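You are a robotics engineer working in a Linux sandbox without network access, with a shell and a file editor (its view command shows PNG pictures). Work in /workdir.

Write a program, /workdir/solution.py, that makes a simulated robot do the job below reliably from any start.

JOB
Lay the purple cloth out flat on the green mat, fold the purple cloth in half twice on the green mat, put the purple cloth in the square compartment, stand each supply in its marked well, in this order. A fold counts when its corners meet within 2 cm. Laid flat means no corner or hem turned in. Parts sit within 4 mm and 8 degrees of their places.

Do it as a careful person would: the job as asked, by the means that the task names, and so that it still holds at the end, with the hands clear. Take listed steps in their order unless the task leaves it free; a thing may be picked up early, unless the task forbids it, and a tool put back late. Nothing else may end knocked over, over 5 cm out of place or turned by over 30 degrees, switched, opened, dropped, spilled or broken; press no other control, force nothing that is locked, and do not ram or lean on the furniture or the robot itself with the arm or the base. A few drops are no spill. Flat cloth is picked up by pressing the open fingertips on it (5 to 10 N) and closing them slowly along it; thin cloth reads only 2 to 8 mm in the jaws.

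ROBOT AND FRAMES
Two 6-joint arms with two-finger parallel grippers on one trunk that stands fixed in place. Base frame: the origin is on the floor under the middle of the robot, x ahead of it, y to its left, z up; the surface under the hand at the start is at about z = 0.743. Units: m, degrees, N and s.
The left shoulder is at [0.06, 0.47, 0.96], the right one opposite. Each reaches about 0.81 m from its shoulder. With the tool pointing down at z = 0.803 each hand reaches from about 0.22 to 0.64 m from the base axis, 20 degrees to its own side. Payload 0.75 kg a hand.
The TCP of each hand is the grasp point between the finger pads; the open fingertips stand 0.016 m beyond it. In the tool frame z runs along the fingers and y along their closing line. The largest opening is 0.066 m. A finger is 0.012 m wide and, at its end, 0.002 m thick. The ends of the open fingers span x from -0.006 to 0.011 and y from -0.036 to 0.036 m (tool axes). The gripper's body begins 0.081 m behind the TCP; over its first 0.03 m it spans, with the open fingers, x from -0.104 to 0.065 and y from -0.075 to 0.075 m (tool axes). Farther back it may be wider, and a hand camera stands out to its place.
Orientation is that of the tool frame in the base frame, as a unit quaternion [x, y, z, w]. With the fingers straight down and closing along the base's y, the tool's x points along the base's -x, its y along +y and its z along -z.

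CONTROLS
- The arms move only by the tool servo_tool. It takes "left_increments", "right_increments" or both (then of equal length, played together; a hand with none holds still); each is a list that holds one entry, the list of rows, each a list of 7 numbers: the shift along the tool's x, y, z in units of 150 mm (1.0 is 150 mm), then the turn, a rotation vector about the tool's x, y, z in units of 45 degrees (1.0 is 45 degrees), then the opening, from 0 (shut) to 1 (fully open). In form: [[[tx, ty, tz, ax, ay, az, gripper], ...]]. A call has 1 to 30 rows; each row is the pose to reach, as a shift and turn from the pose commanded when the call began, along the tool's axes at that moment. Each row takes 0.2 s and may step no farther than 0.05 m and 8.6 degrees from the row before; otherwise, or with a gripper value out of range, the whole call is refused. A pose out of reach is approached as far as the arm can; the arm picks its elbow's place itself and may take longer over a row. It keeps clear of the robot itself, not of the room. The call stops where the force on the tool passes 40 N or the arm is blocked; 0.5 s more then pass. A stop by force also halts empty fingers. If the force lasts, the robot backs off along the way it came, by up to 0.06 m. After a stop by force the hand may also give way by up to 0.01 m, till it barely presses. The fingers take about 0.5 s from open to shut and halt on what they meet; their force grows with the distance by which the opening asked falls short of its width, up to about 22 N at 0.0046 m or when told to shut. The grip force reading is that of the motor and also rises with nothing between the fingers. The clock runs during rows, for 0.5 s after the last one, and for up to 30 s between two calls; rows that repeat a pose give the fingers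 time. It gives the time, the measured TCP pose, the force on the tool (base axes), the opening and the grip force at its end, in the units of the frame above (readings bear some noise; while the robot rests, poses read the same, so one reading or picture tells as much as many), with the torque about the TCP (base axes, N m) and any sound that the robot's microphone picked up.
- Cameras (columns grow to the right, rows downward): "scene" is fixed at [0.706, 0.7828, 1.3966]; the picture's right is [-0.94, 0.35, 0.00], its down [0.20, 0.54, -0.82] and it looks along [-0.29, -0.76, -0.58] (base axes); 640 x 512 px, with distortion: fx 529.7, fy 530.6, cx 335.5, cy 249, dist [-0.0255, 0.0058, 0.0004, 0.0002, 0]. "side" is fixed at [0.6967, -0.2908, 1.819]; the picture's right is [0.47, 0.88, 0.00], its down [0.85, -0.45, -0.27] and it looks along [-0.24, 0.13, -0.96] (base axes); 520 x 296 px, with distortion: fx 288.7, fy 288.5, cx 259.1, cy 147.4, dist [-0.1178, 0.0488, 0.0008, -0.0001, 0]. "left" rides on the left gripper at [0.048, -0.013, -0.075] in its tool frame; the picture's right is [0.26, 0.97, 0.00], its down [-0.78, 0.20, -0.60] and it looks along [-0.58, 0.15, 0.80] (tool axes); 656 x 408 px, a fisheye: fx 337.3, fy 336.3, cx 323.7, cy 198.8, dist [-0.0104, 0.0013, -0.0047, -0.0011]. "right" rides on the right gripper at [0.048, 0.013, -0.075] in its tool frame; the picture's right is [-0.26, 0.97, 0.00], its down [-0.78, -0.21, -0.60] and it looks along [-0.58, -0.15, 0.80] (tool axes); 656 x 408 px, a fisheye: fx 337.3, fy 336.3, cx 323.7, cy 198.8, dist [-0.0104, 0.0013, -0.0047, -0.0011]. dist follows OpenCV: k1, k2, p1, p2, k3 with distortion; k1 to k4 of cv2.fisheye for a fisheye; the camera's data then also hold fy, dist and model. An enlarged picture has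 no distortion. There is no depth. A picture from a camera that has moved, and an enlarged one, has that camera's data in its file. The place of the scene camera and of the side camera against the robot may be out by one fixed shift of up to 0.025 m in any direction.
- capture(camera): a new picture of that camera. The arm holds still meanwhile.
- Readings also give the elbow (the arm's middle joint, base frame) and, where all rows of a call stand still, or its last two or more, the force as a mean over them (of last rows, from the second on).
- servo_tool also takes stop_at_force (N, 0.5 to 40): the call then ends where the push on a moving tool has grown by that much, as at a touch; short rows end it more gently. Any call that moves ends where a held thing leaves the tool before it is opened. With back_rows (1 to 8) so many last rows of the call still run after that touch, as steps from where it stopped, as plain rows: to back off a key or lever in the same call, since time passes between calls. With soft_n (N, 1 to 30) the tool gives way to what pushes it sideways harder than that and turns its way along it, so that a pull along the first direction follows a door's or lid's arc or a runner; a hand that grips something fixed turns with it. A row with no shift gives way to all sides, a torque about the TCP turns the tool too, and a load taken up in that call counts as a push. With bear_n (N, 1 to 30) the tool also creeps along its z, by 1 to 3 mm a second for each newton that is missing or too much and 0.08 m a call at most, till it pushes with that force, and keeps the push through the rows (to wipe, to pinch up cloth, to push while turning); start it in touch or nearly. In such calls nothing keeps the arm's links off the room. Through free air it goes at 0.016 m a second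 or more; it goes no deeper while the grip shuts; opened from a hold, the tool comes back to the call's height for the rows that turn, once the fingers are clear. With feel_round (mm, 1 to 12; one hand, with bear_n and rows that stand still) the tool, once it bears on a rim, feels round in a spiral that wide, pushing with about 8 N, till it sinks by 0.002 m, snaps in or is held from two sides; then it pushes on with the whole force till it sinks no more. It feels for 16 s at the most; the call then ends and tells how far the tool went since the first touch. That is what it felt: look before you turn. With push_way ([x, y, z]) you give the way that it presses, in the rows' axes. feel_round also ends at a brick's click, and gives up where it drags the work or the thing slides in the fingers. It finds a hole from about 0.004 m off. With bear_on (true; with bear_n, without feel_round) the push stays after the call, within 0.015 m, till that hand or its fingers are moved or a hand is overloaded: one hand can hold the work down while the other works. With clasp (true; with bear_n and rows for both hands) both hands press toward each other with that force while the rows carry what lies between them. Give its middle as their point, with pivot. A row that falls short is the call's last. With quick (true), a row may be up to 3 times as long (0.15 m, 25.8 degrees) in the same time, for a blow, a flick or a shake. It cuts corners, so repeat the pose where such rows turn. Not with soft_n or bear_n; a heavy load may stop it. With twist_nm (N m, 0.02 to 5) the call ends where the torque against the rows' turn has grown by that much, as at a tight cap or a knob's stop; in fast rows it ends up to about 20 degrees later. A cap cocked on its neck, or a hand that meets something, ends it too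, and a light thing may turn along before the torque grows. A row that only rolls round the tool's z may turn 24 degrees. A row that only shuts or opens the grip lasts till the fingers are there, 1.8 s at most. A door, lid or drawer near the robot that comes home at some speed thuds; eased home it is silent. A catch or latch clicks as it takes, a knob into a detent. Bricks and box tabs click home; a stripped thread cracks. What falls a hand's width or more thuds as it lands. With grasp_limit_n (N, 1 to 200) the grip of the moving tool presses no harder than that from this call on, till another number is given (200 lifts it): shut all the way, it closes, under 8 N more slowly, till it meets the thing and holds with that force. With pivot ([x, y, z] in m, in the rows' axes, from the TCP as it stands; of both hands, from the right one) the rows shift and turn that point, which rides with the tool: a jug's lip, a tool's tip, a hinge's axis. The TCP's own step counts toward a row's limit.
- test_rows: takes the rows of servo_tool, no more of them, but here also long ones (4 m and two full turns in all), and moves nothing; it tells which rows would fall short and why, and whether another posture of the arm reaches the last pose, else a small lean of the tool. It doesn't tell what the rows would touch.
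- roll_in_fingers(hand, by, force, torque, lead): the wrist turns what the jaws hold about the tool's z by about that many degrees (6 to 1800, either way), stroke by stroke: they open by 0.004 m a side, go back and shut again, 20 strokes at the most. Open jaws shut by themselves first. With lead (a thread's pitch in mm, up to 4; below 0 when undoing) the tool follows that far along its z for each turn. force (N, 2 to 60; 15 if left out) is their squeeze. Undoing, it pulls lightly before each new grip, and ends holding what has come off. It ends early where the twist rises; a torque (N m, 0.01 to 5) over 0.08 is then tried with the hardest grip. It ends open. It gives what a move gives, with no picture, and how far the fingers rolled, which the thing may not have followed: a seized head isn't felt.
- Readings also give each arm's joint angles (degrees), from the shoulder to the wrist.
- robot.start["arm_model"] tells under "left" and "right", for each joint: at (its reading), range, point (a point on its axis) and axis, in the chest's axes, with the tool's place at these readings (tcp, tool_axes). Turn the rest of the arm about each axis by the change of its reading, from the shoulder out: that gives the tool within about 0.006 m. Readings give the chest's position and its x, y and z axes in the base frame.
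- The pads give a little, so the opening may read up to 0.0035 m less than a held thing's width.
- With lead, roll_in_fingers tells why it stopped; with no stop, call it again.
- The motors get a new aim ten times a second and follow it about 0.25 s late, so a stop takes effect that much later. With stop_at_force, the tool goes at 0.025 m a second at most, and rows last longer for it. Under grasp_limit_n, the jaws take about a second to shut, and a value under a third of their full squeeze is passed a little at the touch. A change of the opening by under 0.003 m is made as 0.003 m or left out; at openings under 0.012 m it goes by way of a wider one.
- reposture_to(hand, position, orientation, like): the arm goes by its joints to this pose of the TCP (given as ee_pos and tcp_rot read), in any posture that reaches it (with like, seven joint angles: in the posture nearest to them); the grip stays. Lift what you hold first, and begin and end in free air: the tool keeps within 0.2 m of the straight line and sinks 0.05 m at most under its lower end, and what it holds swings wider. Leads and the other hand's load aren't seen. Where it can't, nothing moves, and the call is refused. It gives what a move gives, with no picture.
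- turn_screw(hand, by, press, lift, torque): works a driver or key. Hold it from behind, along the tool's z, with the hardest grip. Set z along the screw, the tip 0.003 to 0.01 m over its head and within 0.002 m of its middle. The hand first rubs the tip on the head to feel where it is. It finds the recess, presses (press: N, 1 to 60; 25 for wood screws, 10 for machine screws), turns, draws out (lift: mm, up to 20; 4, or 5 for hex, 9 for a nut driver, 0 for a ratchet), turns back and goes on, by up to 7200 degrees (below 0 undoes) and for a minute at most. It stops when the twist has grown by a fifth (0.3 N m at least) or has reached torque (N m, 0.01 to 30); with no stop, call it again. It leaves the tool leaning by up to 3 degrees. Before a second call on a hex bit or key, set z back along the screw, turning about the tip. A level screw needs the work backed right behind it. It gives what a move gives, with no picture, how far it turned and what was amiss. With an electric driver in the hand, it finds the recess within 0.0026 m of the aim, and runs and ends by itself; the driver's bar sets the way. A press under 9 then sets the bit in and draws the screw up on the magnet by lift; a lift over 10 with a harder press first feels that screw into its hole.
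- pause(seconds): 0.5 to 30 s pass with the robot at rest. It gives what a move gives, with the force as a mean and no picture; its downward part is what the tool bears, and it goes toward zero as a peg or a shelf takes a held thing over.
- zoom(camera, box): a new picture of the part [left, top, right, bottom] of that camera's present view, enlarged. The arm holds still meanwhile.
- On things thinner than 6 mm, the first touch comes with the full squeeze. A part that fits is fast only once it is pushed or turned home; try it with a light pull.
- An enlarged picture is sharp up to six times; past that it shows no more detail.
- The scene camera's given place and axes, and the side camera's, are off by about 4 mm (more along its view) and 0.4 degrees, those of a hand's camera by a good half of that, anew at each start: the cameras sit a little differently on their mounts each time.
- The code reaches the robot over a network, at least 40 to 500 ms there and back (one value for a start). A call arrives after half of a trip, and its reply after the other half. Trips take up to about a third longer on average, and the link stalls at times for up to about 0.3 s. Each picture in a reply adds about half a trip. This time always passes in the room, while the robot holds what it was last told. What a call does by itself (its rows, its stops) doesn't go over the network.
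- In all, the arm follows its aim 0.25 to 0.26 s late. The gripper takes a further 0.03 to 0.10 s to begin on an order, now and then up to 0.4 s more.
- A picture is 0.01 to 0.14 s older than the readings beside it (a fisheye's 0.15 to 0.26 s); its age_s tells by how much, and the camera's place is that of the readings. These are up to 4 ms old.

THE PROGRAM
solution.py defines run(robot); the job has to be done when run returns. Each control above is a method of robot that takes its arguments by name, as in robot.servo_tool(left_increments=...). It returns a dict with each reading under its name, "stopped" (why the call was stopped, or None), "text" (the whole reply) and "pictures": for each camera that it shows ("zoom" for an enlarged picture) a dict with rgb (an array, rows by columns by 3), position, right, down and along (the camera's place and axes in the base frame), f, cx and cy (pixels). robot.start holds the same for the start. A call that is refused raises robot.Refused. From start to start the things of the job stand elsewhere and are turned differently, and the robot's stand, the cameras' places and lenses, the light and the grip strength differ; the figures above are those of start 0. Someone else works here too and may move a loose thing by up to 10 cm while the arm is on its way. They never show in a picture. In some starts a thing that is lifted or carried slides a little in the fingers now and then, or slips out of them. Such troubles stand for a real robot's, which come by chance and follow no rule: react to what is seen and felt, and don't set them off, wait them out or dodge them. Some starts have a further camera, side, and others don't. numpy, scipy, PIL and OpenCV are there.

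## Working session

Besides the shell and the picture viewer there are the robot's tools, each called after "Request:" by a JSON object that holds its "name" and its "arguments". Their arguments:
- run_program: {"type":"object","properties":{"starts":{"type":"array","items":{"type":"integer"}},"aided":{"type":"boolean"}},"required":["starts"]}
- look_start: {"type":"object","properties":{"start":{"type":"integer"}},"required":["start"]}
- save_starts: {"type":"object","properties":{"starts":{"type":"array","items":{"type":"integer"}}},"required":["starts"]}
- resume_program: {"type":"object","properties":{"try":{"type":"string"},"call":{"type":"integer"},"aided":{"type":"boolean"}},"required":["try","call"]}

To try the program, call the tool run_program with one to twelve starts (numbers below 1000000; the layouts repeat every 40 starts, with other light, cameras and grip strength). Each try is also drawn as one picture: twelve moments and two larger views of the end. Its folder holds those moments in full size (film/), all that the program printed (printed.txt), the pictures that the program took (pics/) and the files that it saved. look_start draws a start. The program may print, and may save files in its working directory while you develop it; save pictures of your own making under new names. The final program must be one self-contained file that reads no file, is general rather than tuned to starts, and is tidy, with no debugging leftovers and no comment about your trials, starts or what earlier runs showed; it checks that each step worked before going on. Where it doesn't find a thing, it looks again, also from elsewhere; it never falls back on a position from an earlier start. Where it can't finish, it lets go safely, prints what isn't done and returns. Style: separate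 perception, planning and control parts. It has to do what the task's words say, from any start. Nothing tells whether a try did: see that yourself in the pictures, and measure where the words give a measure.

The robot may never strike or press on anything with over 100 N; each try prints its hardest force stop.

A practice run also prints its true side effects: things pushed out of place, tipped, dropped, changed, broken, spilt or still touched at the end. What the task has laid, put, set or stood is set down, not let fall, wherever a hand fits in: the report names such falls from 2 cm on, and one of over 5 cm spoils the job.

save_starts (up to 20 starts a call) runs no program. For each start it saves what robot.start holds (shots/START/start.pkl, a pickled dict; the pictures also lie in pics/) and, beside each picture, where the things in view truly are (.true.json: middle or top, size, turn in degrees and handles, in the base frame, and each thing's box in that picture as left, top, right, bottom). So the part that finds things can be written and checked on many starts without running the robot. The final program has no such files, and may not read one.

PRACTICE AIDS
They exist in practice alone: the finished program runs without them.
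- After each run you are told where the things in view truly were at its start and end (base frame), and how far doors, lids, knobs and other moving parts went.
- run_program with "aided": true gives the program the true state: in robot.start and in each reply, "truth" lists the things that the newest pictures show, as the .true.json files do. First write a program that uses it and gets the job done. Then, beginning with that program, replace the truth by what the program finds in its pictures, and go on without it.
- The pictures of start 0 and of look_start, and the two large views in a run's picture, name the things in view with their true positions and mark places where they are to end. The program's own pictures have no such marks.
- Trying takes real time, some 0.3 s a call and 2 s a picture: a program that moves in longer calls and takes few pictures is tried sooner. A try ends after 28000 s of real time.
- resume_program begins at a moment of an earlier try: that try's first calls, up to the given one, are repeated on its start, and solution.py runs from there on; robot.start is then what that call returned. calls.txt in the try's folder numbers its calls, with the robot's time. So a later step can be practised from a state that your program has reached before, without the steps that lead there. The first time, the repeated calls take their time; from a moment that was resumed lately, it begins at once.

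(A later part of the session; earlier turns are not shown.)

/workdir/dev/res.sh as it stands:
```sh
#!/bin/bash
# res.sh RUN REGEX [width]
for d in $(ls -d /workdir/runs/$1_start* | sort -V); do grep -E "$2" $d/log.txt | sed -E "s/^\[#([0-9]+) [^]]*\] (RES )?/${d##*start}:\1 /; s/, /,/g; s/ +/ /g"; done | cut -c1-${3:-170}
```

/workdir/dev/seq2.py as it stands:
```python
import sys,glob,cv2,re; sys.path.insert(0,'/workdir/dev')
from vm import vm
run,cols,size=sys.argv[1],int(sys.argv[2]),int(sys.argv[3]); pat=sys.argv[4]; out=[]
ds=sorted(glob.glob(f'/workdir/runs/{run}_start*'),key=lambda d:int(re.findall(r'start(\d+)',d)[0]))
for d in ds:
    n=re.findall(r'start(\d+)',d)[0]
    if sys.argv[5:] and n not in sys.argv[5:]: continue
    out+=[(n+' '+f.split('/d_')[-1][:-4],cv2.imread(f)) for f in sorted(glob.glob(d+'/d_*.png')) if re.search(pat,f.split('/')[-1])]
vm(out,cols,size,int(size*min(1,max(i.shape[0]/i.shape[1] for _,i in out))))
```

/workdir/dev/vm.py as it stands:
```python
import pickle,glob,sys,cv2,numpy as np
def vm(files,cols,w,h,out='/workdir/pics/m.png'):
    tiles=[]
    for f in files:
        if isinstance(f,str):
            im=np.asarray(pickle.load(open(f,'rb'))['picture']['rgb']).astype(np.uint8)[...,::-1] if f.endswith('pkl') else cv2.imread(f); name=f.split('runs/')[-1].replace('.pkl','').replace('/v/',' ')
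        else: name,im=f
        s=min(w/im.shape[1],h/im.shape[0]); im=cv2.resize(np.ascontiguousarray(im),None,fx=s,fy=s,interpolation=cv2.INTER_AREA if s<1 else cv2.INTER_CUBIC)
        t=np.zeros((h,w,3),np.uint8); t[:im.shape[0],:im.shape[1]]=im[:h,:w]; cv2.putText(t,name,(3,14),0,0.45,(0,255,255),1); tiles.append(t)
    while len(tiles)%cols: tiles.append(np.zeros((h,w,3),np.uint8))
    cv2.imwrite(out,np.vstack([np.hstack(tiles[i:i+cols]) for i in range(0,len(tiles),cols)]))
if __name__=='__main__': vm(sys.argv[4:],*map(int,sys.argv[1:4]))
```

Request:
{"name": "run_program", "arguments": {"starts": [0,1,2,3,4,5,6,7,8,9,10,11], "aided": true}}

```text
start 0: the program ran to its end; ended at 386 s after 207 calls; force stops 0; side effects: none; picture: runs/014_start0/film.png
truly, at the start (base frame, m): purple cloth middle [0.605, 0.352, 0.762], its own corners [[0.504, 0.399, 0.741], [0.586, 0.323, 0.741], [0.605, 0.249, 0.741], [0.646, 0.43, 0.741]], 18% lying open; green mat top [0.525, -0.04, 0.743], turned -90.0 degrees; square compartment top [0.552, -0.395, 0.745], turned -90.0 degrees; small foam ball middle [0.478, 0.426, 0.762], turned 7.0 degrees; small glue pot middle [0.48, 0.291, 0.761], turned -96.0 degrees; blue pin tube middle [0.483, 0.227, 0.764], turned -100.0 degrees; red ribbon roll middle [0.353, 0.324, 0.755], turned 89.0 degrees; gold thread bobbin middle [0.35, 0.438, 0.76], turned -61.0 degrees; wooden kit case middle [0.51, -0.395, 0.752], turned -90.0 degrees
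truly, at the end (base frame, m): purple cloth middle [0.492, 0.041, 0.749], its own corners [[0.45, 0.157, 0.751], [0.455, 0.164, 0.744], [0.46, 0.162, 0.744], [0.51, -0.075, 0.748]], 29% lying open; green mat top [0.525, -0.04, 0.743], turned -90.0 degrees; square compartment top [0.552, -0.395, 0.745], turned -90.0 degrees; small foam ball middle [0.478, 0.426, 0.762], turned 7.0 degrees; small glue pot middle [0.482, 0.295, 0.761], turned -96.0 degrees; blue pin tube middle [0.485, 0.234, 0.764], turned -100.0 degrees; red ribbon roll middle [0.353, 0.324, 0.755], turned 89.0 degrees; gold thread bobbin middle [0.35, 0.438, 0.76], turned -61.0 degrees; wooden kit case middle [0.51, -0.395, 0.752], turned -90.0 degrees

start 1: the program ran to its end; ended at 488 s after 281 calls; force stops 0; side effects: none; picture: runs/014_start1/film.png
truly, at the start (base frame, m): purple cloth middle [0.511, 0.307, 0.759], its own corners [[0.429, 0.35, 0.741], [0.479, 0.272, 0.741], [0.472, 0.205, 0.741], [0.633, 0.333, 0.743]], 22% lying open; green mat top [0.425, -0.04, 0.743], turned -90.0 degrees; square compartment top [0.452, -0.395, 0.745], turned -90.0 degrees; small foam ball middle [0.295, 0.341, 0.762], turned 97.0 degrees; small glue pot middle [0.466, 0.413, 0.761], turned -123.0 degrees; blue pin tube middle [0.356, 0.336, 0.764], turned 62.0 degrees; red ribbon roll middle [0.268, 0.268, 0.755], turned 174.0 degrees; gold thread bobbin middle [0.28, 0.205, 0.76], turned 173.0 degrees
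truly, at the end (base frame, m): purple cloth middle [0.663, -0.126, 0.75], its own corners [[0.633, -0.279, 0.741], [0.776, -0.244, 0.752], [0.711, 0.072, 0.743], [0.661, 0.002, 0.743]], 45% lying open; green mat top [0.425, -0.04, 0.743], turned -90.0 degrees; square compartment top [0.452, -0.395, 0.745], turned -90.0 degrees; small foam ball middle [0.295, 0.341, 0.762], turned 97.0 degrees; small glue pot middle [0.466, 0.413, 0.761], turned -123.0 degrees; blue pin tube middle [0.356, 0.336, 0.764], turned 62.0 degrees; red ribbon roll middle [0.268, 0.268, 0.755], turned 174.0 degrees; gold thread bobbin middle [0.28, 0.205, 0.76], turned 173.0 degrees; wooden kit case middle [0.41, -0.395, 0.752], turned -90.0 degrees

start 2: the program ran to its end; ended at 553 s after 306 calls; force stops 0; side effects: none; picture: runs/014_start2/film.png
truly, at the start (base frame, m): purple cloth middle [0.493, 0.319, 0.762], its own corners [[0.431, 0.41, 0.741], [0.456, 0.295, 0.741], [0.454, 0.218, 0.741], [0.588, 0.375, 0.741]], 21% lying open; green mat top [0.425, -0.04, 0.743], turned -90.0 degrees; square compartment top [0.452, -0.395, 0.745], turned -90.0 degrees; small foam ball middle [0.318, 0.416, 0.762], turned -176.0 degrees; small glue pot middle [0.283, 0.287, 0.761], turned -179.0 degrees; blue pin tube middle [0.38, 0.317, 0.764], turned 25.0 degrees; red ribbon roll middle [0.393, 0.388, 0.755], turned -64.0 degrees; gold thread bobbin middle [0.263, 0.233, 0.76], turned 78.0 degrees
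truly, at the end (base frame, m): purple cloth middle [0.382, -0.052, 0.747], its own corners [[0.32, 0.158, 0.744], [0.569, 0.057, 0.744], [0.468, -0.261, 0.747], [0.365, -0.177, 0.746]], 75% lying open; green mat top [0.425, -0.04, 0.743], turned -90.0 degrees; square compartment top [0.452, -0.395, 0.745], turned -90.0 degrees; small foam ball middle [0.318, 0.416, 0.762], turned -176.0 degrees; small glue pot middle [0.283, 0.287, 0.761], turned -179.0 degrees; blue pin tube middle [0.38, 0.317, 0.764], turned 25.0 degrees; red ribbon roll middle [0.393, 0.388, 0.755], turned -64.0 degrees; gold thread bobbin middle [0.263, 0.233, 0.76], turned 78.0 degrees; wooden kit case middle [0.41, -0.395, 0.752], turned -90.0 degrees

start 3: the program ran to its end; ended at 514 s after 267 calls; force stops 0; side effects: none; picture: runs/014_start3/film.png
truly, at the start (base frame, m): purple cloth middle [0.518, 0.305, 0.76], its own corners [[0.438, 0.366, 0.741], [0.491, 0.267, 0.741], [0.502, 0.184, 0.741], [0.623, 0.32, 0.742]], 21% lying open; green mat top [0.425, -0.04, 0.743], turned -90.0 degrees; square compartment top [0.452, -0.395, 0.745], turned -90.0 degrees; small foam ball middle [0.309, 0.388, 0.762], turned 131.0 degrees; small glue pot middle [0.326, 0.229, 0.761], turned -176.0 degrees; blue pin tube middle [0.395, 0.439, 0.764], turned -85.0 degrees; red ribbon roll middle [0.321, 0.311, 0.755], turned -90.0 degrees; gold thread bobbin middle [0.375, 0.328, 0.76], turned -111.0 degrees; wooden kit case middle [0.41, -0.395, 0.752], turned -90.0 degrees
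truly, at the end (base frame, m): purple cloth middle [0.468, 0.071, 0.748], its own corners [[0.435, 0.179, 0.756], [0.437, 0.185, 0.761], [0.44, 0.189, 0.741], [0.439, -0.009, 0.758]], 27% lying open; green mat top [0.425, -0.04, 0.743], turned -90.0 degrees; square compartment top [0.452, -0.395, 0.745], turned -90.0 degrees; small foam ball middle [0.309, 0.388, 0.762], turned 131.0 degrees; small glue pot middle [0.326, 0.229, 0.761], turned -176.0 degrees; blue pin tube middle [0.395, 0.439, 0.764], turned -85.0 degrees; red ribbon roll middle [0.321, 0.311, 0.755], turned -90.0 degrees; gold thread bobbin middle [0.375, 0.328, 0.76], turned -111.0 degrees; wooden kit case middle [0.41, -0.395, 0.752], turned -90.0 degrees

start 4: the program ran to its end; ended at 418 s after 209 calls; force stops 0; side effects: none; picture: runs/014_start4/film.png
truly, at the start (base frame, m): purple cloth middle [0.533, 0.323, 0.762], its own corners [[0.449, 0.377, 0.741], [0.502, 0.286, 0.741], [0.503, 0.214, 0.741], [0.653, 0.369, 0.743]], 21% lying open; green mat top [0.475, -0.04, 0.743], turned -90.0 degrees; square compartment top [0.502, -0.395, 0.745], turned -90.0 degrees; small foam ball middle [0.43, 0.313, 0.762], turned -84.0 degrees; small glue pot middle [0.328, 0.225, 0.761], turned -143.0 degrees; blue pin tube middle [0.412, 0.246, 0.764], turned 143.0 degrees; red ribbon roll middle [0.308, 0.42, 0.755], turned -12.0 degrees; gold thread bobbin middle [0.37, 0.315, 0.76], turned 8.0 degrees
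truly, at the end (base frame, m): purple cloth middle [0.437, -0.051, 0.749], its own corners [[0.574, 0.118, 0.744], [0.531, -0.215, 0.744], [0.29, -0.212, 0.75], [0.517, 0.023, 0.751]], 58% lying open; green mat top [0.475, -0.04, 0.743], turned -90.0 degrees; square compartment top [0.502, -0.395, 0.745], turned -90.0 degrees; small foam ball middle [0.423, 0.305, 0.762], turned -86.0 degrees; small glue pot middle [0.328, 0.225, 0.761], turned -143.0 degrees; blue pin tube middle [0.412, 0.246, 0.764], turned 143.0 degrees; red ribbon roll middle [0.308, 0.42, 0.755], turned -12.0 degrees; gold thread bobbin middle [0.37, 0.315, 0.76], turned 8.0 degrees; wooden kit case middle [0.46, -0.395, 0.752], turned -90.0 degrees

start 5: the program ran to its end; ended at 479 s after 257 calls; force stops 0; side effects: none; picture: runs/014_start5/film.png
truly, at the start (base frame, m): purple cloth middle [0.469, 0.286, 0.763], its own corners [[0.389, 0.356, 0.741], [0.44, 0.255, 0.741], [0.431, 0.181, 0.741], [0.537, 0.352, 0.741]], 20% lying open; green mat top [0.375, -0.04, 0.743], turned -90.0 degrees; square compartment top [0.402, -0.395, 0.745], turned -90.0 degrees; small foam ball middle [0.405, 0.425, 0.762], turned 96.0 degrees; small glue pot middle [0.32, 0.236, 0.761], turned -145.0 degrees; blue pin tube middle [0.337, 0.332, 0.764], turned 37.0 degrees; red ribbon roll middle [0.239, 0.245, 0.755], turned -146.0 degrees; gold thread bobbin middle [0.234, 0.366, 0.76], turned 34.0 degrees
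truly, at the end (base frame, m): purple cloth middle [0.365, -0.014, 0.747], its own corners [[0.56, -0.119, 0.746], [0.248, -0.212, 0.744], [0.329, 0.101, 0.744], [0.461, 0.194, 0.744]], 82% lying open; green mat top [0.375, -0.04, 0.743], turned -90.0 degrees; square compartment top [0.402, -0.395, 0.745], turned -90.0 degrees; small foam ball middle [0.405, 0.425, 0.762], turned 96.0 degrees; small glue pot middle [0.32, 0.236, 0.761], turned -145.0 degrees; blue pin tube middle [0.337, 0.332, 0.764], turned 37.0 degrees; red ribbon roll middle [0.239, 0.245, 0.755], turned -146.0 degrees; gold thread bobbin middle [0.234, 0.366, 0.76], turned 34.0 degrees; wooden kit case middle [0.36, -0.395, 0.752], turned -90.0 degrees

start 6: the program ran to its end; ended at 490 s after 288 calls; force stops 0; side effects: none; picture: runs/014_start6/film.png
truly, at the start (base frame, m): purple cloth middle [0.525, 0.302, 0.763], its own corners [[0.456, 0.383, 0.741], [0.485, 0.268, 0.741], [0.479, 0.192, 0.741], [0.649, 0.363, 0.742]], 26% lying open; green mat top [0.425, -0.04, 0.743], turned -90.0 degrees; square compartment top [0.452, -0.395, 0.745], turned -90.0 degrees; small foam ball middle [0.334, 0.355, 0.762], turned 18.0 degrees; small glue pot middle [0.307, 0.288, 0.761], turned 159.0 degrees; blue pin tube middle [0.347, 0.22, 0.764], turned -168.0 degrees; red ribbon roll middle [0.42, 0.46, 0.755], turned 156.0 degrees; gold thread bobbin middle [0.366, 0.291, 0.76], turned -18.0 degrees; wooden kit case middle [0.41, -0.395, 0.752], turned -90.0 degrees
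truly, at the end (base frame, m): purple cloth middle [0.587, 0.096, 0.752], its own corners [[0.591, -0.037, 0.744], [0.642, 0.227, 0.741], [0.402, 0.144, 0.744], [0.677, 0.152, 0.749]], 36% lying open; green mat top [0.425, -0.04, 0.743], turned -90.0 degrees; square compartment top [0.452, -0.395, 0.745], turned -90.0 degrees; small foam ball middle [0.334, 0.355, 0.762], turned 18.0 degrees; small glue pot middle [0.307, 0.288, 0.761], turned 159.0 degrees; blue pin tube middle [0.347, 0.22, 0.764], turned -168.0 degrees; red ribbon roll middle [0.42, 0.46, 0.755], turned 156.0 degrees; gold thread bobbin middle [0.366, 0.291, 0.76], turned -18.0 degrees; wooden kit case middle [0.41, -0.395, 0.752], turned -90.0 degrees

start 7: the program ran to its end; ended at 460 s after 265 calls; force stops 0; side effects: none; picture: runs/014_start7/film.png
truly, at the start (base frame, m): purple cloth middle [0.509, 0.316, 0.761], its own corners [[0.459, 0.428, 0.752], [0.447, 0.271, 0.741], [0.455, 0.208, 0.741], [0.58, 0.387, 0.741]], 24% lying open; green mat top [0.425, -0.04, 0.743], turned -90.0 degrees; square compartment top [0.452, -0.395, 0.745], turned -90.0 degrees; small foam ball middle [0.267, 0.352, 0.762], turned 103.0 degrees; small glue pot middle [0.358, 0.309, 0.761], turned -131.0 degrees; blue pin tube middle [0.463, 0.388, 0.764], turned 133.0 degrees; red ribbon roll middle [0.384, 0.431, 0.755], turned -39.0 degrees; gold thread bobbin middle [0.351, 0.228, 0.76], turned -143.0 degrees
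truly, at the end (base frame, m): purple cloth middle [0.449, 0.009, 0.748], its own corners [[0.298, -0.139, 0.744], [0.591, -0.092, 0.751], [0.59, 0.094, 0.744], [0.302, 0.049, 0.745]], 78% lying open; green mat top [0.425, -0.04, 0.743], turned -90.0 degrees; square compartment top [0.452, -0.395, 0.745], turned -90.0 degrees; small foam ball middle [0.267, 0.352, 0.762], turned 103.0 degrees; small glue pot middle [0.358, 0.309, 0.761], turned -131.0 degrees; blue pin tube middle [0.463, 0.388, 0.764], turned 133.0 degrees; red ribbon roll middle [0.384, 0.431, 0.755], turned -39.0 degrees; gold thread bobbin middle [0.351, 0.228, 0.76], turned -143.0 degrees; wooden kit case middle [0.41, -0.395, 0.752], turned -90.0 degrees

start 8: the program ran to its end; ended at 521 s after 276 calls; force stops 0; side effects: none; picture: runs/014_start8/film.png
truly, at the start (base frame, m): purple cloth middle [0.662, 0.312, 0.761], its own corners [[0.601, 0.4, 0.741], [0.57, 0.289, 0.741], [0.581, 0.257, 0.742], [0.705, 0.332, 0.78]], 20% lying open; green mat top [0.525, -0.04, 0.743], turned -90.0 degrees; square compartment top [0.552, -0.395, 0.745], turned -90.0 degrees; small foam ball middle [0.385, 0.367, 0.762], turned -76.0 degrees; small glue pot middle [0.381, 0.285, 0.761], turned -175.0 degrees; blue pin tube middle [0.443, 0.372, 0.764], turned 106.0 degrees; red ribbon roll middle [0.349, 0.22, 0.755], turned -3.0 degrees; gold thread bobbin middle [0.491, 0.227, 0.76], turned 126.0 degrees
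truly, at the end (base frame, m): purple cloth middle [0.489, 0.074, 0.748], its own corners [[0.465, 0.186, 0.753], [0.458, 0.173, 0.754], [0.466, 0.185, 0.745], [0.463, 0.186, 0.752]], 26% lying open; green mat top [0.525, -0.04, 0.743], turned -90.0 degrees; square compartment top [0.552, -0.395, 0.745], turned -90.0 degrees; small foam ball middle [0.385, 0.367, 0.762], turned -76.0 degrees; small glue pot middle [0.381, 0.285, 0.761], turned -175.0 degrees; blue pin tube middle [0.443, 0.372, 0.764], turned 106.0 degrees; red ribbon roll middle [0.349, 0.22, 0.755], turned -3.0 degrees; gold thread bobbin middle [0.491, 0.227, 0.76], turned 126.0 degrees; wooden kit case middle [0.51, -0.395, 0.752], turned -90.0 degrees

start 9: the program ran to its end; ended at 436 s after 235 calls; force stops 0; side effects: none; picture: runs/014_start9/film.png
truly, at the start (base frame, m): purple cloth middle [0.543, 0.315, 0.764], its own corners [[0.48, 0.409, 0.741], [0.48, 0.29, 0.741], [0.474, 0.235, 0.743], [0.617, 0.385, 0.747]], 20% lying open; green mat top [0.425, -0.04, 0.743], turned -90.0 degrees; square compartment top [0.452, -0.395, 0.745], turned -90.0 degrees; small foam ball middle [0.387, 0.381, 0.762], turned -85.0 degrees; small glue pot middle [0.262, 0.223, 0.761], turned 122.0 degrees; blue pin tube middle [0.279, 0.403, 0.764], turned -134.0 degrees; red ribbon roll middle [0.391, 0.236, 0.755], turned 4.0 degrees; gold thread bobbin middle [0.299, 0.287, 0.76], turned -27.0 degrees
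truly, at the end (base frame, m): purple cloth middle [0.472, 0.057, 0.748], its own corners [[0.462, 0.182, 0.744], [0.454, -0.029, 0.759], [0.446, 0.176, 0.745], [0.454, 0.177, 0.744]], 27% lying open; green mat top [0.425, -0.04, 0.743], turned -90.0 degrees; square compartment top [0.452, -0.395, 0.745], turned -90.0 degrees; small foam ball middle [0.387, 0.381, 0.762], turned -85.0 degrees; small glue pot middle [0.262, 0.223, 0.761], turned 122.0 degrees; blue pin tube middle [0.279, 0.403, 0.764], turned -134.0 degrees; red ribbon roll middle [0.391, 0.236, 0.755], turned 4.0 degrees; gold thread bobbin middle [0.299, 0.287, 0.76], turned -27.0 degrees; wooden kit case middle [0.41, -0.395, 0.752], turned -90.0 degrees

start 10: the program ran to its end; ended at 501 s after 244 calls; force stops 0; side effects: none; picture: runs/014_start10/film.png
truly, at the start (base frame, m): purple cloth middle [0.503, 0.325, 0.763], its own corners [[0.413, 0.382, 0.741], [0.476, 0.288, 0.741], [0.489, 0.209, 0.741], [0.575, 0.387, 0.741]], 20% lying open; green mat top [0.425, -0.04, 0.743], turned -90.0 degrees; square compartment top [0.452, -0.395, 0.745], turned -90.0 degrees; small foam ball middle [0.294, 0.489, 0.762], turned -121.0 degrees; small glue pot middle [0.397, 0.433, 0.761], turned 137.0 degrees; blue pin tube middle [0.301, 0.234, 0.764], turned -55.0 degrees; red ribbon roll middle [0.364, 0.298, 0.755], turned 152.0 degrees; gold thread bobbin middle [0.402, 0.219, 0.76], turned 17.0 degrees; wooden kit case middle [0.41, -0.395, 0.752], turned -90.0 degrees
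truly, at the end (base frame, m): purple cloth middle [0.415, -0.032, 0.746], its own corners [[0.564, 0.133, 0.752], [0.558, -0.198, 0.746], [0.351, -0.202, 0.744], [0.357, 0.137, 0.745]], 78% lying open; green mat top [0.425, -0.04, 0.743], turned -90.0 degrees; square compartment top [0.452, -0.395, 0.745], turned -90.0 degrees; small foam ball middle [0.294, 0.489, 0.762], turned -121.0 degrees; small glue pot middle [0.397, 0.433, 0.761], turned 137.0 degrees; blue pin tube middle [0.301, 0.234, 0.764], turned -55.0 degrees; red ribbon roll middle [0.364, 0.298, 0.755], turned 152.0 degrees; gold thread bobbin middle [0.402, 0.219, 0.76], turned 17.0 degrees; wooden kit case middle [0.41, -0.395, 0.752], turned -90.0 degrees

start 11: the program ran to its end; ended at 482 s after 243 calls; force stops 1, the hardest at 40 N; side effects: none; picture: runs/014_start11/film.png
truly, at the start (base frame, m): purple cloth middle [0.594, 0.295, 0.759], its own corners [[0.511, 0.334, 0.741], [0.564, 0.255, 0.741], [0.56, 0.185, 0.741], [0.709, 0.331, 0.744]], 22% lying open; green mat top [0.475, -0.04, 0.743], turned -90.0 degrees; square compartment top [0.502, -0.395, 0.745], turned -90.0 degrees; small foam ball middle [0.413, 0.321, 0.762], turned -142.0 degrees; small glue pot middle [0.337, 0.242, 0.761], turned -37.0 degrees; blue pin tube middle [0.387, 0.401, 0.764], turned -7.0 degrees; red ribbon roll middle [0.402, 0.243, 0.755], turned 101.0 degrees; gold thread bobbin middle [0.311, 0.451, 0.76], turned -41.0 degrees
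truly, at the end (base frame, m): purple cloth middle [0.414, -0.009, 0.746], its own corners [[0.526, 0.189, 0.744], [0.595, -0.136, 0.751], [0.302, -0.189, 0.752], [0.278, 0.125, 0.752]], 84% lying open; green mat top [0.475, -0.04, 0.743], turned -90.0 degrees; square compartment top [0.502, -0.395, 0.745], turned -90.0 degrees; small foam ball middle [0.413, 0.321, 0.762], turned -142.0 degrees; small glue pot middle [0.337, 0.242, 0.761], turned -37.0 degrees; blue pin tube middle [0.387, 0.401, 0.764], turned -7.0 degrees; red ribbon roll middle [0.402, 0.243, 0.755], turned 101.0 degrees; gold thread bobbin middle [0.311, 0.451, 0.76], turned -41.0 degrees; wooden kit case middle [0.46, -0.395, 0.752], turned -90.0 degrees
```

```bash
cd /workdir/dev; ./res.sh 014 'RES (open |opened|flap|drag|hem|smooth|miss|fold1|pinchfail|no room)' 150
```

```text
0:117 open X 5
0:118 opened cf [3,2,16,12] ef [6,12,4,2] z [1,8,1,1] sides [291,265,319,339] true [319,249,300,330] 0.81
0:132 hemX cf [0,1,7,11] ef [2,7,3,2] z [1,2,1,1] sides [331,320,334,329] true [331,320,318,326] 0.95
0:149 flap70 cf [9,6,4,8] ef [5,4,3,4] z [1,1,1,1] sides [338,241,330,233] true [331,232,323,216] 0.7
0:158 drag cf [1,4,6,7] ef [3,5,3,3] z [1,3,1,1] sides [338,335,332,324] true [336,328,323,320] 0.97
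0:172 smooth cf [1,4,5,7] ef [2,5,3,3] z [1,3,1,1] sides [337,332,333,328] true [336,327,324,324] 0.98
0:186 fold1 [-2,-6,3] [-5,-1,0] z [8,5,1,1] sides [165,339,165,340] cf [3,2,3,4]
1:83 open Y 3
1:84 opened cf [10,4,13,6] ef [2,3,3,10] z [1,2,11,3] sides [325,330,332,336] true [332,316,318,318] 0.97
1:100 flap55 cf [13,6,12,4] ef [5,4,2,3] z [1,1,8,0] sides [336,267,333,258] true [319,258,319,255] 0.77
1:109 drag cf [10,12,11,4] ef [2,4,4,4] z [1,1,11,1] sides [339,334,335,274] true [332,322,320,258] 0.89
1:115 pinchfail flap
1:119 miss cf [8,11,11,4] ef [2,3,4,5] z [1,1,11,4] sides [335,304,333,269] true [328,291,318,258] 0.85
1:136 flap55 cf [11,3,12,3] ef [13,4,2,3] z [1,1,8,4] sides [337,264,331,245] true [322,256,319,245] 0.75
1:144 drag cf [6,15,12,5] ef [3,5,5,2] z [1,1,11,0] sides [345,334,335,251] true [332,321,320,242] 0.86
1:150 pinchfail flap
1:156 miss cf [7,12,11,4] ef [2,4,4,5] z [1,1,11,4] sides [335,302,334,259] true [327,288,318,251] 0.83
1:158 open Y 0
1:159 opened cf [8,12,11,4] ef [3,4,4,5] z [1,1,11,4] sides [335,302,334,259] true [327,288,318,251] 0.83
1:177 flap70 cf [4,7,14,4] ef [3,3,3,3] z [1,1,11,-1] sides [330,221,332,230] true [323,209,321,226] 0.66
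1:186 drag cf [2,17,13,4] ef [3,7,4,3] z [1,2,11,4] sides [338,306,336,224] true [329,293,319,219] 0.79
1:201 flap55 cf [2,4,11,4] ef [3,3,3,2] z [1,2,8,2] sides [332,254,336,241] true [326,246,323,214] 0.72
1:206 drag cf [4,3,10,4] ef [7,2,5,3] z [1,2,11,5] sides [336,250,333,241] true [331,250,321,214] 0.73
1:222 flap70 cf [4,7,11,5] ef [3,12,3,3] z [1,1,11,4] sides [347,141,333,132] true [336,50,321,23] 0.42
1:229 drag cf [4,3,17,5] ef [3,10,4,2] z [1,1,11,5] sides [345,142,344,131] true [337,51,321,23] 0.42
1:262 open Y 2
1:263 opened cf [7,8,11,2] ef [3,3,2,2] z [1,5,9,3] sides [335,335,325,334] true [336,321,312,326] 0.98
1:280 flap55 cf [34,18,64,36] ef [19,50,54,25] z [0,-2,9,0] sides [371,143,371,143] true [282,147,323,86] 0.45
1:281 drag cf [34,18,64,36] ef [19,50,53,25] z [0,-2,9,0] sides [371,143,371,143] true [282,147,323,86] 0.45
2:64 open X 2
2:65 opened cf [4,2,5,4] ef [5,3,2,2] z [2,1,1,1] sides [339,313,332,336] true [323,321,331,333] 0.97
2:79 flap70 cf [3,11,6,3] ef [4,3,2,8] z [3,1,1,-2] sides [347,211,330,234] true [331,193,333,230] 0.66
2:88 drag cf [1,13,7,3] ef [13,3,3,7] z [3,1,1,1] sides [345,210,330,235] true [328,209,335,239] 0.68
2:106 open X 1
2:107 opened cf [7,6,8,1] ef [7,3,3,3] z [1,1,1,2] sides [318,326,319,339] true [325,313,326,316] 0.95
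2:121 hemX cf [3,2,7,2] ef [5,2,2,4] z [1,1,1,6] sides [332,319,333,340] true [330,318,327,335] 0.97
2:136 flap70 cf [1,6,7,2] ef [4,3,2,7] z [1,1,-2,1] sides [338,216,335,234] true [330,199,328,244] 0.68
2:145 drag cf [3,5,7,3] ef [4,3,2,5] z [2,1,1,5] sides [339,219,334,242] true [321,200,330,249] 0.69
2:152 pinchfail flap
2:156 miss cf [1,6,5,3] ef [3,3,2,4] z [1,1,1,5] sides [339,218,332,242] true [326,203,329,247] 0.69
2:164 pinchfail flap
2:168 miss cf [2,8,9,3] ef [4,3,2,8] z [4,1,1,5] sides [342,217,333,235] true [327,200,327,239] 0.67
2:231 open X 4
2:232 opened cf [5,6,5,27] ef [5,4,10,6] z [1,1,1,5] sides [310,328,342,322] true [295,330,298,301] 0.93
2:248 hemX cf [4,8,4,6] ef [4,3,4,7] z [2,2,5,1] sides [330,316,334,329] true [326,312,324,327] 0.94
2:263 flap55 cf [10,6,2,3] ef [5,2,3,3] z [2,7,2,-2] sides [339,230,335,288] true [327,223,333,294] 0.77
2:272 drag cf [10,4,2,1] ef [4,2,3,6] z [5,2,5,1] sides [345,237,335,312] true [331,230,334,321] 0.82
2:278 pinchfail flap
2:282 miss cf [8,1,2,3] ef [4,7,3,3] z [5,6,5,1] sides [339,227,338,311] true [325,214,335,319] 0.81
2:297 flap55 cf [10,15,7,1] ef [8,7,3,12] z [5,12,4,-2] sides [338,180,336,264] true [331,127,333,237] 0.66
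2:306 drag cf [8,4,2,1] ef [4,4,3,5] z [1,3,4,1] sides [347,204,334,292] true [338,133,334,269] 0.75
3:82 open Y 3
3:83 opened cf [1,7,49,10] ef [3,26,22,10] z [3,2,1,9] sides [236,343,300,317] true [164,288,248,321] 0.76
3:97 hemY cf [3,7,55,2] ef [3,33,25,5] z [3,3,1,-2] sides [255,347,304,300] true [188,292,223,284] 0.77
3:111 hemY cf [16,6,19,21] ef [3,10,12,14] z [2,1,5,20] sides [282,340,350,337] true [247,328,312,294] 0.93
3:123 hemY cf [16,7,25,14] ef [2,18,5,13] z [2,2,1,6] sides [293,338,341,338] true [256,326,307,301] 0.93
3:139 hemY cf [30,62,5,170] ef [56,23,149,145] z [17,5,-1,-1] sides [249,406,249,406] true [145,322,0,449] 0.55
3:184 open Y 3
3:185 opened cf [22,6,7,1] ef [3,6,5,2] z [19,1,-2,4] sides [337,327,316,335] true [314,312,315,317] 0.94
3:201 flap55 cf [12,10,3,4] ef [3,3,3,3] z [19,1,1,4] sides [338,282,331,271] true [315,280,327,269] 0.81
3:210 drag cf [15,7,1,4] ef [2,3,3,2] z [19,1,5,7] sides [336,336,333,329] true [316,333,328,320] 0.97
3:233 smooth cf [6,5,1,4] ef [3,3,3,2] z [15,1,5,7] sides [338,336,330,332] true [329,335,326,328] 0.99
3:246 fold1 [-1,0,2] [2,-11,22] z [3,1,23,1] sides [169,338,167,338] cf [6,1,4,8]
4:82 open X 3
4:83 opened cf [6,5,6,4] ef [3,3,2,2] z [23,6,1,1] sides [333,331,328,322] true [317,325,334,321] 0.95
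4:98 flap55 cf [1,1,5,2] ef [6,3,2,3] z [1,1,1,1] sides [336,266,331,247] true [330,252,336,223] 0.76
4:106 drag cf [2,2,6,2] ef [5,3,2,2] z [1,1,1,1] sides [336,264,330,248] true [334,252,335,222] 0.75
4:121 flap70 cf [8,6,5,5] ef [4,12,3,2] z [3,9,1,1] sides [348,151,333,128] true [332,88,338,55] 0.43
4:129 drag cf [8,6,5,4] ef [3,11,2,2] z [3,10,1,1] sides [347,151,332,134] true [333,92,337,55] 0.43
4:146 open X 1
4:147 opened cf [2,7,3,3] ef [3,3,3,2] z [1,2,-2,-1] sides [333,328,337,331] true [334,323,332,329] 0.98
4:163 flap70 cf [2,9,5,3] ef [5,4,2,3] z [1,3,1,0] sides [338,260,336,233] true [331,250,334,227] 0.74
4:172 drag cf [0,18,5,5] ef [7,10,3,3] z [2,2,1,-2] sides [346,329,340,231] true [330,326,335,217] 0.83
4:180 pinchfail flap
4:186 miss cf [1,15,4,6] ef [7,5,3,3] z [2,5,1,0] sides [338,314,340,231] true [329,300,336,214] 0.81
4:200 flap70 cf [117,2,23,13] ef [102,22,9,93] z [9,8,1,1] sides [361,247,361,247] true [325,246,336,111] 0.56
4:209 drag cf [116,4,27,13] ef [98,25,9,92] z [8,7,1,1] sides [362,249,362,249] true [327,241,336,111] 0.58
5:70 open Y 2
5:71 opened cf [1,22,5,4] ef [16,2,3,3] z [4,1,4,2] sides [330,313,338,256] true [279,302,334,213] 0.84
5:79 pinchfail flap
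5:83 miss cf [8,19,4,4] ef [14,2,2,2] z [3,1,4,2] sides [335,284,336,264] true [281,275,333,213] 0.81
5:97 flap70 cf [8,2,6,5] ef [3,3,3,2] z [1,2,3,1] sides [340,171,335,167] true [330,104,335,76] 0.5
5:106 drag cf [9,3,4,4] ef [4,2,3,2] z [1,2,3,1] sides [342,170,336,166] true [334,105,335,77] 0.5
5:124 open Y 1
5:125 opened cf [5,17,2,7] ef [3,3,4,3] z [7,1,2,-1] sides [336,333,327,335] true [319,316,322,329] 0.97
5:139 flap70 cf [4,13,3,6] ef [3,4,3,5] z [12,1,-1,-2] sides [335,246,337,254] true [315,234,335,251] 0.75
5:146 drag cf [1,11,4,5] ef [2,2,2,2] z [6,1,2,1] sides [337,336,336,339] true [322,323,336,334] 1.0
5:160 smooth cf [2,12,4,3] ef [2,2,2,3] z [7,1,3,1] sides [338,337,336,334] true [323,323,336,331] 0.99
5:176 flap55 cf [1,13,4,6] ef [4,3,2,2] z [1,1,-1,-2] sides [334,272,337,241] true [313,256,336,227] 0.77
5:184 drag cf [5,21,5,7] ef [6,8,2,3] z [1,1,2,-2] sides [346,335,338,236] true [317,319,336,227] 0.85
5:197 flap70 cf [6,11,3,8] ef [9,13,3,6] z [1,1,-1,1] sides [351,236,333,150] true [306,221,333,98] 0.57
5:206 drag cf [89,19,5,11] ef [88,7,4,56] z [1,1,4,-2] sides [339,329,339,329] true [313,317,336,149] 0.8
5:243 smooth cf [97,13,5,7] ef [93,4,2,64] z [1,1,4,-2] sides [341,335,341,335] true [325,330,338,160] 0.82
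5:257 hemY cf [97,13,8,8] ef [89,4,2,63] z [1,1,3,1] sides [338,331,338,331] true [323,326,328,161] 0.82
6:51 open X 1
6:52 opened cf [2,13,6,5] ef [12,2,3,3] z [1,1,2,2] sides [304,341,338,308] true [308,325,337,291] 0.92
6:66 hemX cf [5,2,2,6] ef [3,3,9,2] z [1,1,-2,-2] sides [331,332,339,324] true [330,332,328,318] 0.98
6:82 flap55 cf [5,4,4,1] ef [7,3,1,3] z [1,1,-2,-2] sides [334,265,338,269] true [326,256,333,276] 0.81
6:91 drag cf [6,4,4,2] ef [6,3,3,3] z [1,1,1,1] sides [335,319,337,336] true [331,308,334,331] 0.98
6:106 flap70 cf [1,2,5,4] ef [4,6,3,6] z [2,1,-2,-2] sides [327,217,339,232] true [330,203,336,224] 0.66
6:115 drag cf [1,1,5,3] ef [6,3,3,4] z [7,1,1,1] sides [332,308,336,317] true [333,304,334,305] 0.93
6:131 flap55 cf [2,3,4,4] ef [4,2,4,6] z [4,5,-2,-2] sides [336,231,337,229] true [333,191,337,211] 0.69
6:138 drag cf [3,3,4,3] ef [4,2,3,4] z [5,6,1,1] sides [337,232,336,232] true [335,191,334,225] 0.69
6:155 open X 1
6:156 opened cf [4,2,3,2] ef [3,2,4,2] z [1,1,-2,-2] sides [334,331,338,321] true [331,331,335,306] 0.97
6:171 flap55 cf [0,1,3,0] ef [4,6,1,3] z [1,1,-2,-1] sides [332,265,339,247] true [332,254,337,245] 0.77
6:180 drag cf [1,2,4,3] ef [3,3,3,2] z [3,1,1,2] sides [336,268,338,280] true [336,257,337,268] 0.82
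6:196 flap70 cf [3,7,5,2] ef [3,3,3,5] z [6,1,1,2] sides [338,168,338,172] true [334,101,338,104] 0.52
6:205 drag cf [3,7,4,2] ef [3,3,3,5] z [6,1,1,2] sides [341,165,337,175] true [336,100,337,107] 0.51
6:222 open X 1
6:223 opened cf [5,2,2,3] ef [3,3,6,2] z [1,1,-1,-2] sides [335,325,338,323] true [334,324,333,318] 0.97
6:239 flap70 cf [1,5,3,3] ef [2,4,3,3] z [1,1,-2,-1] sides [337,236,338,234] true [333,222,337,229] 0.71
6:248 drag cf [1,4,3,1] ef [3,3,3,3] z [2,1,1,2] sides [339,237,337,237] true [336,224,336,226] 0.71
6:255 pinchfail flap
6:259 miss cf [2,4,3,1] ef [3,3,3,2] z [1,1,1,2] sides [336,235,337,234] true [333,223,335,234] 0.71
6:266 pinchfail flap
6:270 miss cf [6,7,2,1] ef [5,2,3,4] z [1,2,1,3] sides [338,232,338,234] true [335,226,336,230] 0.71
6:287 flap55 cf [5,128,54,6] ef [129,101,46,14] z [1,1,1,-2] sides [244,267,244,267] true [262,0,269,254] 0.36
6:288 drag cf [5,128,54,6] ef [129,101,46,14] z [1,1,1,-2] sides [244,267,244,267] true [262,0,269,254] 0.36
7:125 open Y 6
7:126 opened cf [1,4,6,29] ef [7,3,6,6] z [13,1,1,9] sides [323,318,337,330] true [318,329,304,294] 0.95
7:142 flap70 cf [4,11,5,24] ef [8,2,3,7] z [2,1,1,13] sides [334,208,333,237] true [325,188,307,182] 0.65
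7:151 drag cf [3,8,6,24] ef [12,2,3,8] z [1,1,1,13] sides [339,202,329,238] true [330,185,302,183] 0.65
7:171 open Y 1
7:172 opened cf [8,6,8,26] ef [2,7,3,4] z [10,1,1,15] sides [330,290,333,307] true [326,257,305,262] 0.87
7:187 flap55 cf [2,11,7,20] ef [3,2,3,7] z [1,1,1,17] sides [342,203,328,230] true [333,143,305,169] 0.64
7:196 drag cf [1,9,4,22] ef [3,2,3,7] z [1,1,1,17] sides [343,201,331,234] true [335,143,307,172] 0.65
7:212 open Y 1
7:213 opened cf [12,3,24,11] ef [3,3,4,9] z [2,1,17,1] sides [279,332,300,337] true [213,306,220,308] 0.85
7:226 hemY cf [11,26,27,17] ef [3,18,6,12] z [3,1,17,1] sides [268,329,312,337] true [172,295,224,307] 0.83
7:239 hemY cf [8,21,25,22] ef [4,12,7,11] z [2,1,8,1] sides [275,329,289,320] true [188,297,194,291] 0.79
7:251 hemY cf [8,10,23,22] ef [2,4,8,14] z [2,1,8,1] sides [278,326,277,321] true [211,299,182,290] 0.78
7:265 hemY cf [9,26,25,24] ef [2,15,8,16] z [2,1,8,1] sides [267,325,287,324] true [188,297,186,291] 0.78
8:99 open X 4
8:100 opened cf [3,6,1,2] ef [4,2,4,5] z [5,1,3,4] sides [333,334,325,330] true [336,335,321,328] 0.97
8:118 flap55 cf [11,7,1,5] ef [3,2,2,3] z [1,3,4,5] sides [339,259,332,279] true [324,250,329,285] 0.8
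8:127 drag cf [14,4,1,7] ef [3,2,2,4] z [2,3,4,5] sides [342,255,333,328] true [332,246,328,327] 0.86
8:142 flap70 cf [4,10,8,9] ef [5,5,12,14] z [1,1,7,4] sides [329,178,299,225] true [317,115,289,218] 0.55
8:151 drag cf [6,4,4,9] ef [3,3,9,5] z [1,1,7,5] sides [335,264,323,297] true [326,210,315,292] 0.8
8:167 flap55 cf [5,9,3,8] ef [4,4,4,11] z [1,1,4,5] sides [335,221,333,225] true [331,161,329,176] 0.65
8:176 drag cf [3,6,4,8] ef [3,4,5,12] z [1,1,4,5] sides [335,227,334,232] true [336,172,330,192] 0.69
8:184 pinchfail flap
8:188 miss cf [2,2,4,9] ef [4,4,4,10] z [1,1,4,5] sides [333,216,335,234] true [334,158,331,189] 0.66
8:205 open X 1
8:206 opened cf [4,4,6,3] ef [3,3,6,3] z [6,1,5,2] sides [336,331,335,322] true [336,326,328,318] 0.97
8:222 flap70 cf [3,2,4,10] ef [6,4,5,6] z [8,1,2,4] sides [334,249,335,254] true [326,250,332,255] 0.74
8:229 drag cf [1,2,6,8] ef [3,2,4,2] z [8,1,1,5] sides [338,330,337,328] true [332,327,332,326] 0.97
8:243 smooth cf [1,5,5,9] ef [2,2,5,3] z [8,1,2,5] sides [337,326,337,327] true [333,323,334,321] 0.96
8:257 fold1 [0,-2,2] [-3,-3,11] z [11,9,19,8] sides [167,338,159,343] cf [4,3,1,4]
9:118 open Y 6
9:119 opened cf [10,5,15,1] ef [5,9,12,2] z [1,1,-2,-1] sides [335,318,319,330] true [330,332,298,330] 0.94
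9:134 flap55 cf [8,7,5,17] ef [3,3,10,4] z [1,1,-2,-2] sides [336,279,334,269] true [320,279,326,235] 0.81
9:141 drag cf [1,10,6,2] ef [2,5,3,3] z [1,1,1,1] sides [336,335,339,282] true [327,334,330,281] 0.92
9:156 flap70 cf [9,1,1,4] ef [3,6,3,6] z [1,1,-2,1] sides [349,239,330,185] true [329,232,330,130] 0.64
9:163 drag cf [133,19,7,8] ef [121,11,4,101] z [1,1,1,-2] sides [340,321,340,321] true [337,319,331,129] 0.73
9:176 hemY cf [6,4,28,3] ef [3,15,5,2] z [1,4,2,-2] sides [333,327,332,336] true [330,308,286,331] 0.96
9:192 flap70 cf [5,5,5,3] ef [2,4,3,3] z [1,4,-2,-2] sides [338,249,334,253] true [328,247,329,255] 0.75
9:201 drag cf [2,3,6,2] ef [2,3,2,2] z [1,2,1,1] sides [338,334,334,340] true [336,333,328,337] 1.0
9:214 fold1 [-3,-5,2] [-2,-5,1] z [3,1,3,2] sides [167,338,168,343] cf [4,3,2,5]
10:52 open X 1
10:53 opened cf [8,7,3,4] ef [4,3,3,4] z [15,2,1,4] sides [272,332,243,336] true [202,330,157,323] 0.76
10:66 hemX cf [6,9,4,7] ef [4,2,2,3] z [20,3,1,4] sides [267,336,247,330] true [191,331,158,317] 0.76
10:81 hemX cf [7,9,4,9] ef [4,2,2,6] z [17,2,1,4] sides [276,323,237,325] true [193,322,139,286] 0.73
10:96 hemX cf [3,8,4,5] ef [4,6,2,3] z [9,10,1,27] sides [272,321,319,325] true [206,325,300,310] 0.83
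10:110 hemX cf [5,4,5,2] ef [3,2,3,3] z [1,6,-2,-1] sides [334,321,339,324] true [331,308,326,328] 0.95
10:124 fold1 [-1,-2,6] [0,-3,2] z [10,4,7,5] sides [166,340,168,339] cf [3,2,1,6]
10:170 open X 1
10:171 opened cf [3,3,5,1] ef [6,6,5,3] z [4,1,1,8] sides [338,297,331,333] true [332,276,329,327] 0.93
10:179 pinchfail flap
10:185 miss cf [5,5,7,3] ef [5,4,3,3] z [6,1,2,8] sides [338,297,332,330] true [327,274,332,326] 0.93
10:201 flap70 cf [4,8,3,1] ef [4,4,4,4] z [1,2,1,5] sides [339,213,331,220] true [329,187,331,199] 0.65
10:209 drag cf [1,20,4,2] ef [3,8,4,6] z [1,1,3,6] sides [343,308,334,220] true [335,277,333,188] 0.78
10:225 flap55 cf [3,4,4,1] ef [2,4,4,4] z [1,1,1,7] sides [337,253,333,254] true [335,197,332,195] 0.75
10:234 drag cf [2,2,4,2] ef [2,3,3,2] z [2,1,4,8] sides [341,275,331,276] true [337,217,330,218] 0.82
10:240 pinchfail flap
10:244 miss cf [2,5,4,1] ef [3,3,4,3] z [2,1,3,9] sides [343,263,331,263] true [339,207,331,207] 0.78
11:101 open Y 4
11:102 opened cf [11,12,3,4] ef [10,3,3,3] z [7,1,5,1] sides [279,335,249,331] true [221,327,182,333] 0.78
11:118 hemY cf [9,3,6,6] ef [4,4,2,5] z [3,11,2,1] sides [278,331,255,333] true [254,326,185,334] 0.79
11:132 hemY cf [7,1,5,5] ef [3,5,2,3] z [6,12,3,1] sides [308,335,251,335] true [290,327,192,331] 0.82
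11:149 hemY cf [5,5,5,5] ef [3,3,2,2] z [3,13,3,1] sides [328,337,249,340] true [321,323,195,333] 0.86
11:163 hemY cf [9,4,5,4] ef [5,4,2,6] z [1,16,3,1] sides [321,342,251,337] true [309,322,196,332] 0.85
11:165 open Y 0
11:166 opened cf [10,4,5,6] ef [4,4,2,5] z [1,16,3,1] sides [321,342,251,337] true [309,322,196,332] 0.85
11:182 hemY cf [3,8,3,5] ef [2,5,4,2] z [4,14,8,1] sides [319,332,334,339] true [310,330,334,332] 0.97
11:197 flap70 cf [26,12,3,6] ef [5,3,4,7] z [1,14,9,1] sides [326,265,332,247] true [297,262,332,223] 0.73
11:205 drag cf [20,26,4,6] ef [4,12,3,7] z [1,14,9,-2] sides [337,334,335,256] true [300,327,333,232] 0.85
11:222 flap55 cf [9,14,2,5] ef [12,4,4,4] z [1,10,8,1] sides [336,277,331,236] true [295,267,332,248] 0.75
11:231 drag cf [13,22,3,7] ef [4,10,3,4] z [1,9,8,-2] sides [340,340,337,258] true [304,330,334,254] 0.87
11:237 pinchfail flap
11:243 miss cf [15,16,2,6] ef [5,7,3,4] z [9,9,8,1] sides [329,309,334,274] true [315,298,332,256] 0.84
```

```bash
cd /workdir/dev; ./res.sh 014 'RES (carry|   |pinchfail F2|no room)' 190; python3 seq2.py 014 6 260 'opened|hem[XY]|flap|drag' 0 2 4 | tail -1
```

```text
0:186 carry 18_0_24 [[-13,-19,5],[-14,-25,8]]
0:194 pinched [0.0019,0.002] [[-14,-14,-17],[-17,0,9]] tip [3,-5,24]
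0:195 lifted lying [[-3,0,1],[3,0,1]] held [[88,-314,5],[2,-232,120]] moved [-2,-18] spread 326
0:197 near lying [[-2,-1,1],[2,1,1]] held [[154,-192,4],[1,-27,54]] moved [0,0] spread 247
0:199 laid lying [[-2,-1,1],[2,1,1]] held [[154,-188,5],[-4,-11,23]] moved [-2,1] spread 244
0:201 right lying [[-3,0,1],[3,0,1]] held [[149,-191,5],[-5,-12,23]] moved [-1,2] spread 244
0:202 free lying [[-3,0,1],[3,0,1]] held [[150,-192,5],[-4,-9,8]] moved [-1,2] spread 245
3:246 carry 18_0_30 [[-14,-25,1],[-15,-25,3]]
3:254 pinched [0.0021,0.0108] [[-16,-19,-5],[3,-1,6]] tip [1,2,6]
3:255 lifted lying [[1,-5,23],[-1,5,1]] held [[78,-310,3],[14,-219,97]] moved [-1,-18] spread 325
3:257 near lying [[2,-6,24],[-2,6,1]] held [[100,-166,13],[15,-31,34]] moved [0,0] spread 200
3:259 laid lying [[2,-5,20],[-2,5,1]] held [[110,-158,14],[15,-24,19]] moved [-1,3] spread 198
3:261 right lying [[2,-5,21],[-2,5,1]] held [[105,-163,14],[15,-24,19]] moved [-1,3] spread 199
3:262 free lying [[-1,-1,8],[1,1,1]] held [[83,-182,15],[1,-13,11]] moved [-3,39] spread 200
8:257 carry 18_3_30 [[-12,-27,9],[-12,-30,11]]
8:265 pinched [0.0023,0.0031] [[-12,0,-1],[-4,0,12]] tip [-5,-2,7]
8:266 lifted lying [[-1,-2,18],[1,2,8]] held [[1,-217,95],[10,-217,108]] moved [-6,-24] spread 219
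8:268 near lying [[-1,-1,15],[1,1,6]] held [[1,-34,35],[9,-29,47]] moved [-2,3] spread 34
8:270 laid lying [[-1,-1,13],[1,1,4]] held [[-1,-21,14],[8,-16,26]] moved [-2,4] spread 22
8:272 right lying [[-1,-1,13],[1,1,3]] held [[-2,-22,13],[6,-17,26]] moved [-1,5] spread 23
8:273 free lying [[-3,0,1],[3,0,0]] held [[-1,-15,9],[0,-2,14]] moved [-2,33] spread 16
9:214 carry 18_0_24 [[-12,-18,1],[-15,-23,3]]
9:222 pinched [0.0022,0.0026] [[-14,-15,-23],[1,0,9]] tip [4,-8,25]
9:223 lifted lying [[-1,-4,3],[1,4,2]] held [[70,-315,7],[14,-238,106]] moved [-3,-13] spread 327
9:225 near lying [[-1,-4,3],[1,4,2]] held [[126,-164,16],[12,-30,42]] moved [-2,1] spread 209
9:227 laid lying [[-2,-4,1],[2,4,1]] held [[120,-169,16],[7,-17,19]] moved [-2,3] spread 209
9:229 right lying [[-2,-4,1],[2,4,1]] held [[103,-180,16],[5,-18,19]] moved [0,4] spread 210
9:230 free lying [[-2,-4,1],[2,4,1]] held [[95,-186,16],[-9,-9,2]] moved [2,14] spread 211
10:124 carry 18_3_30 [[-16,-29,4],[-17,-31,10]]
10:130 pinched [0.0034,0.0028] [[-14,-1,1],[-7,-2,17]] tip [-2,1,7]
10:131 lifted lying [[0,-2,7],[0,2,4]] held [[0,-214,97],[6,-214,113]] moved [0,-27] spread 216
10:133 near lying [[0,-1,6],[0,1,2]] held [[0,-33,34],[8,-27,48]] moved [0,2] spread 34
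10:135 laid lying [[0,-1,6],[0,1,1]] held [[3,-17,16],[10,-10,30]] moved [-5,0] spread 18
10:137 right lying [[0,-1,5],[0,1,1]] held [[2,-17,16],[9,-11,29]] moved [-4,0] spread 18
10:138 free lying [[-1,0,2],[1,0,1]] held [[-2,-11,21],[0,4,17]] moved [-3,28] spread 15
```

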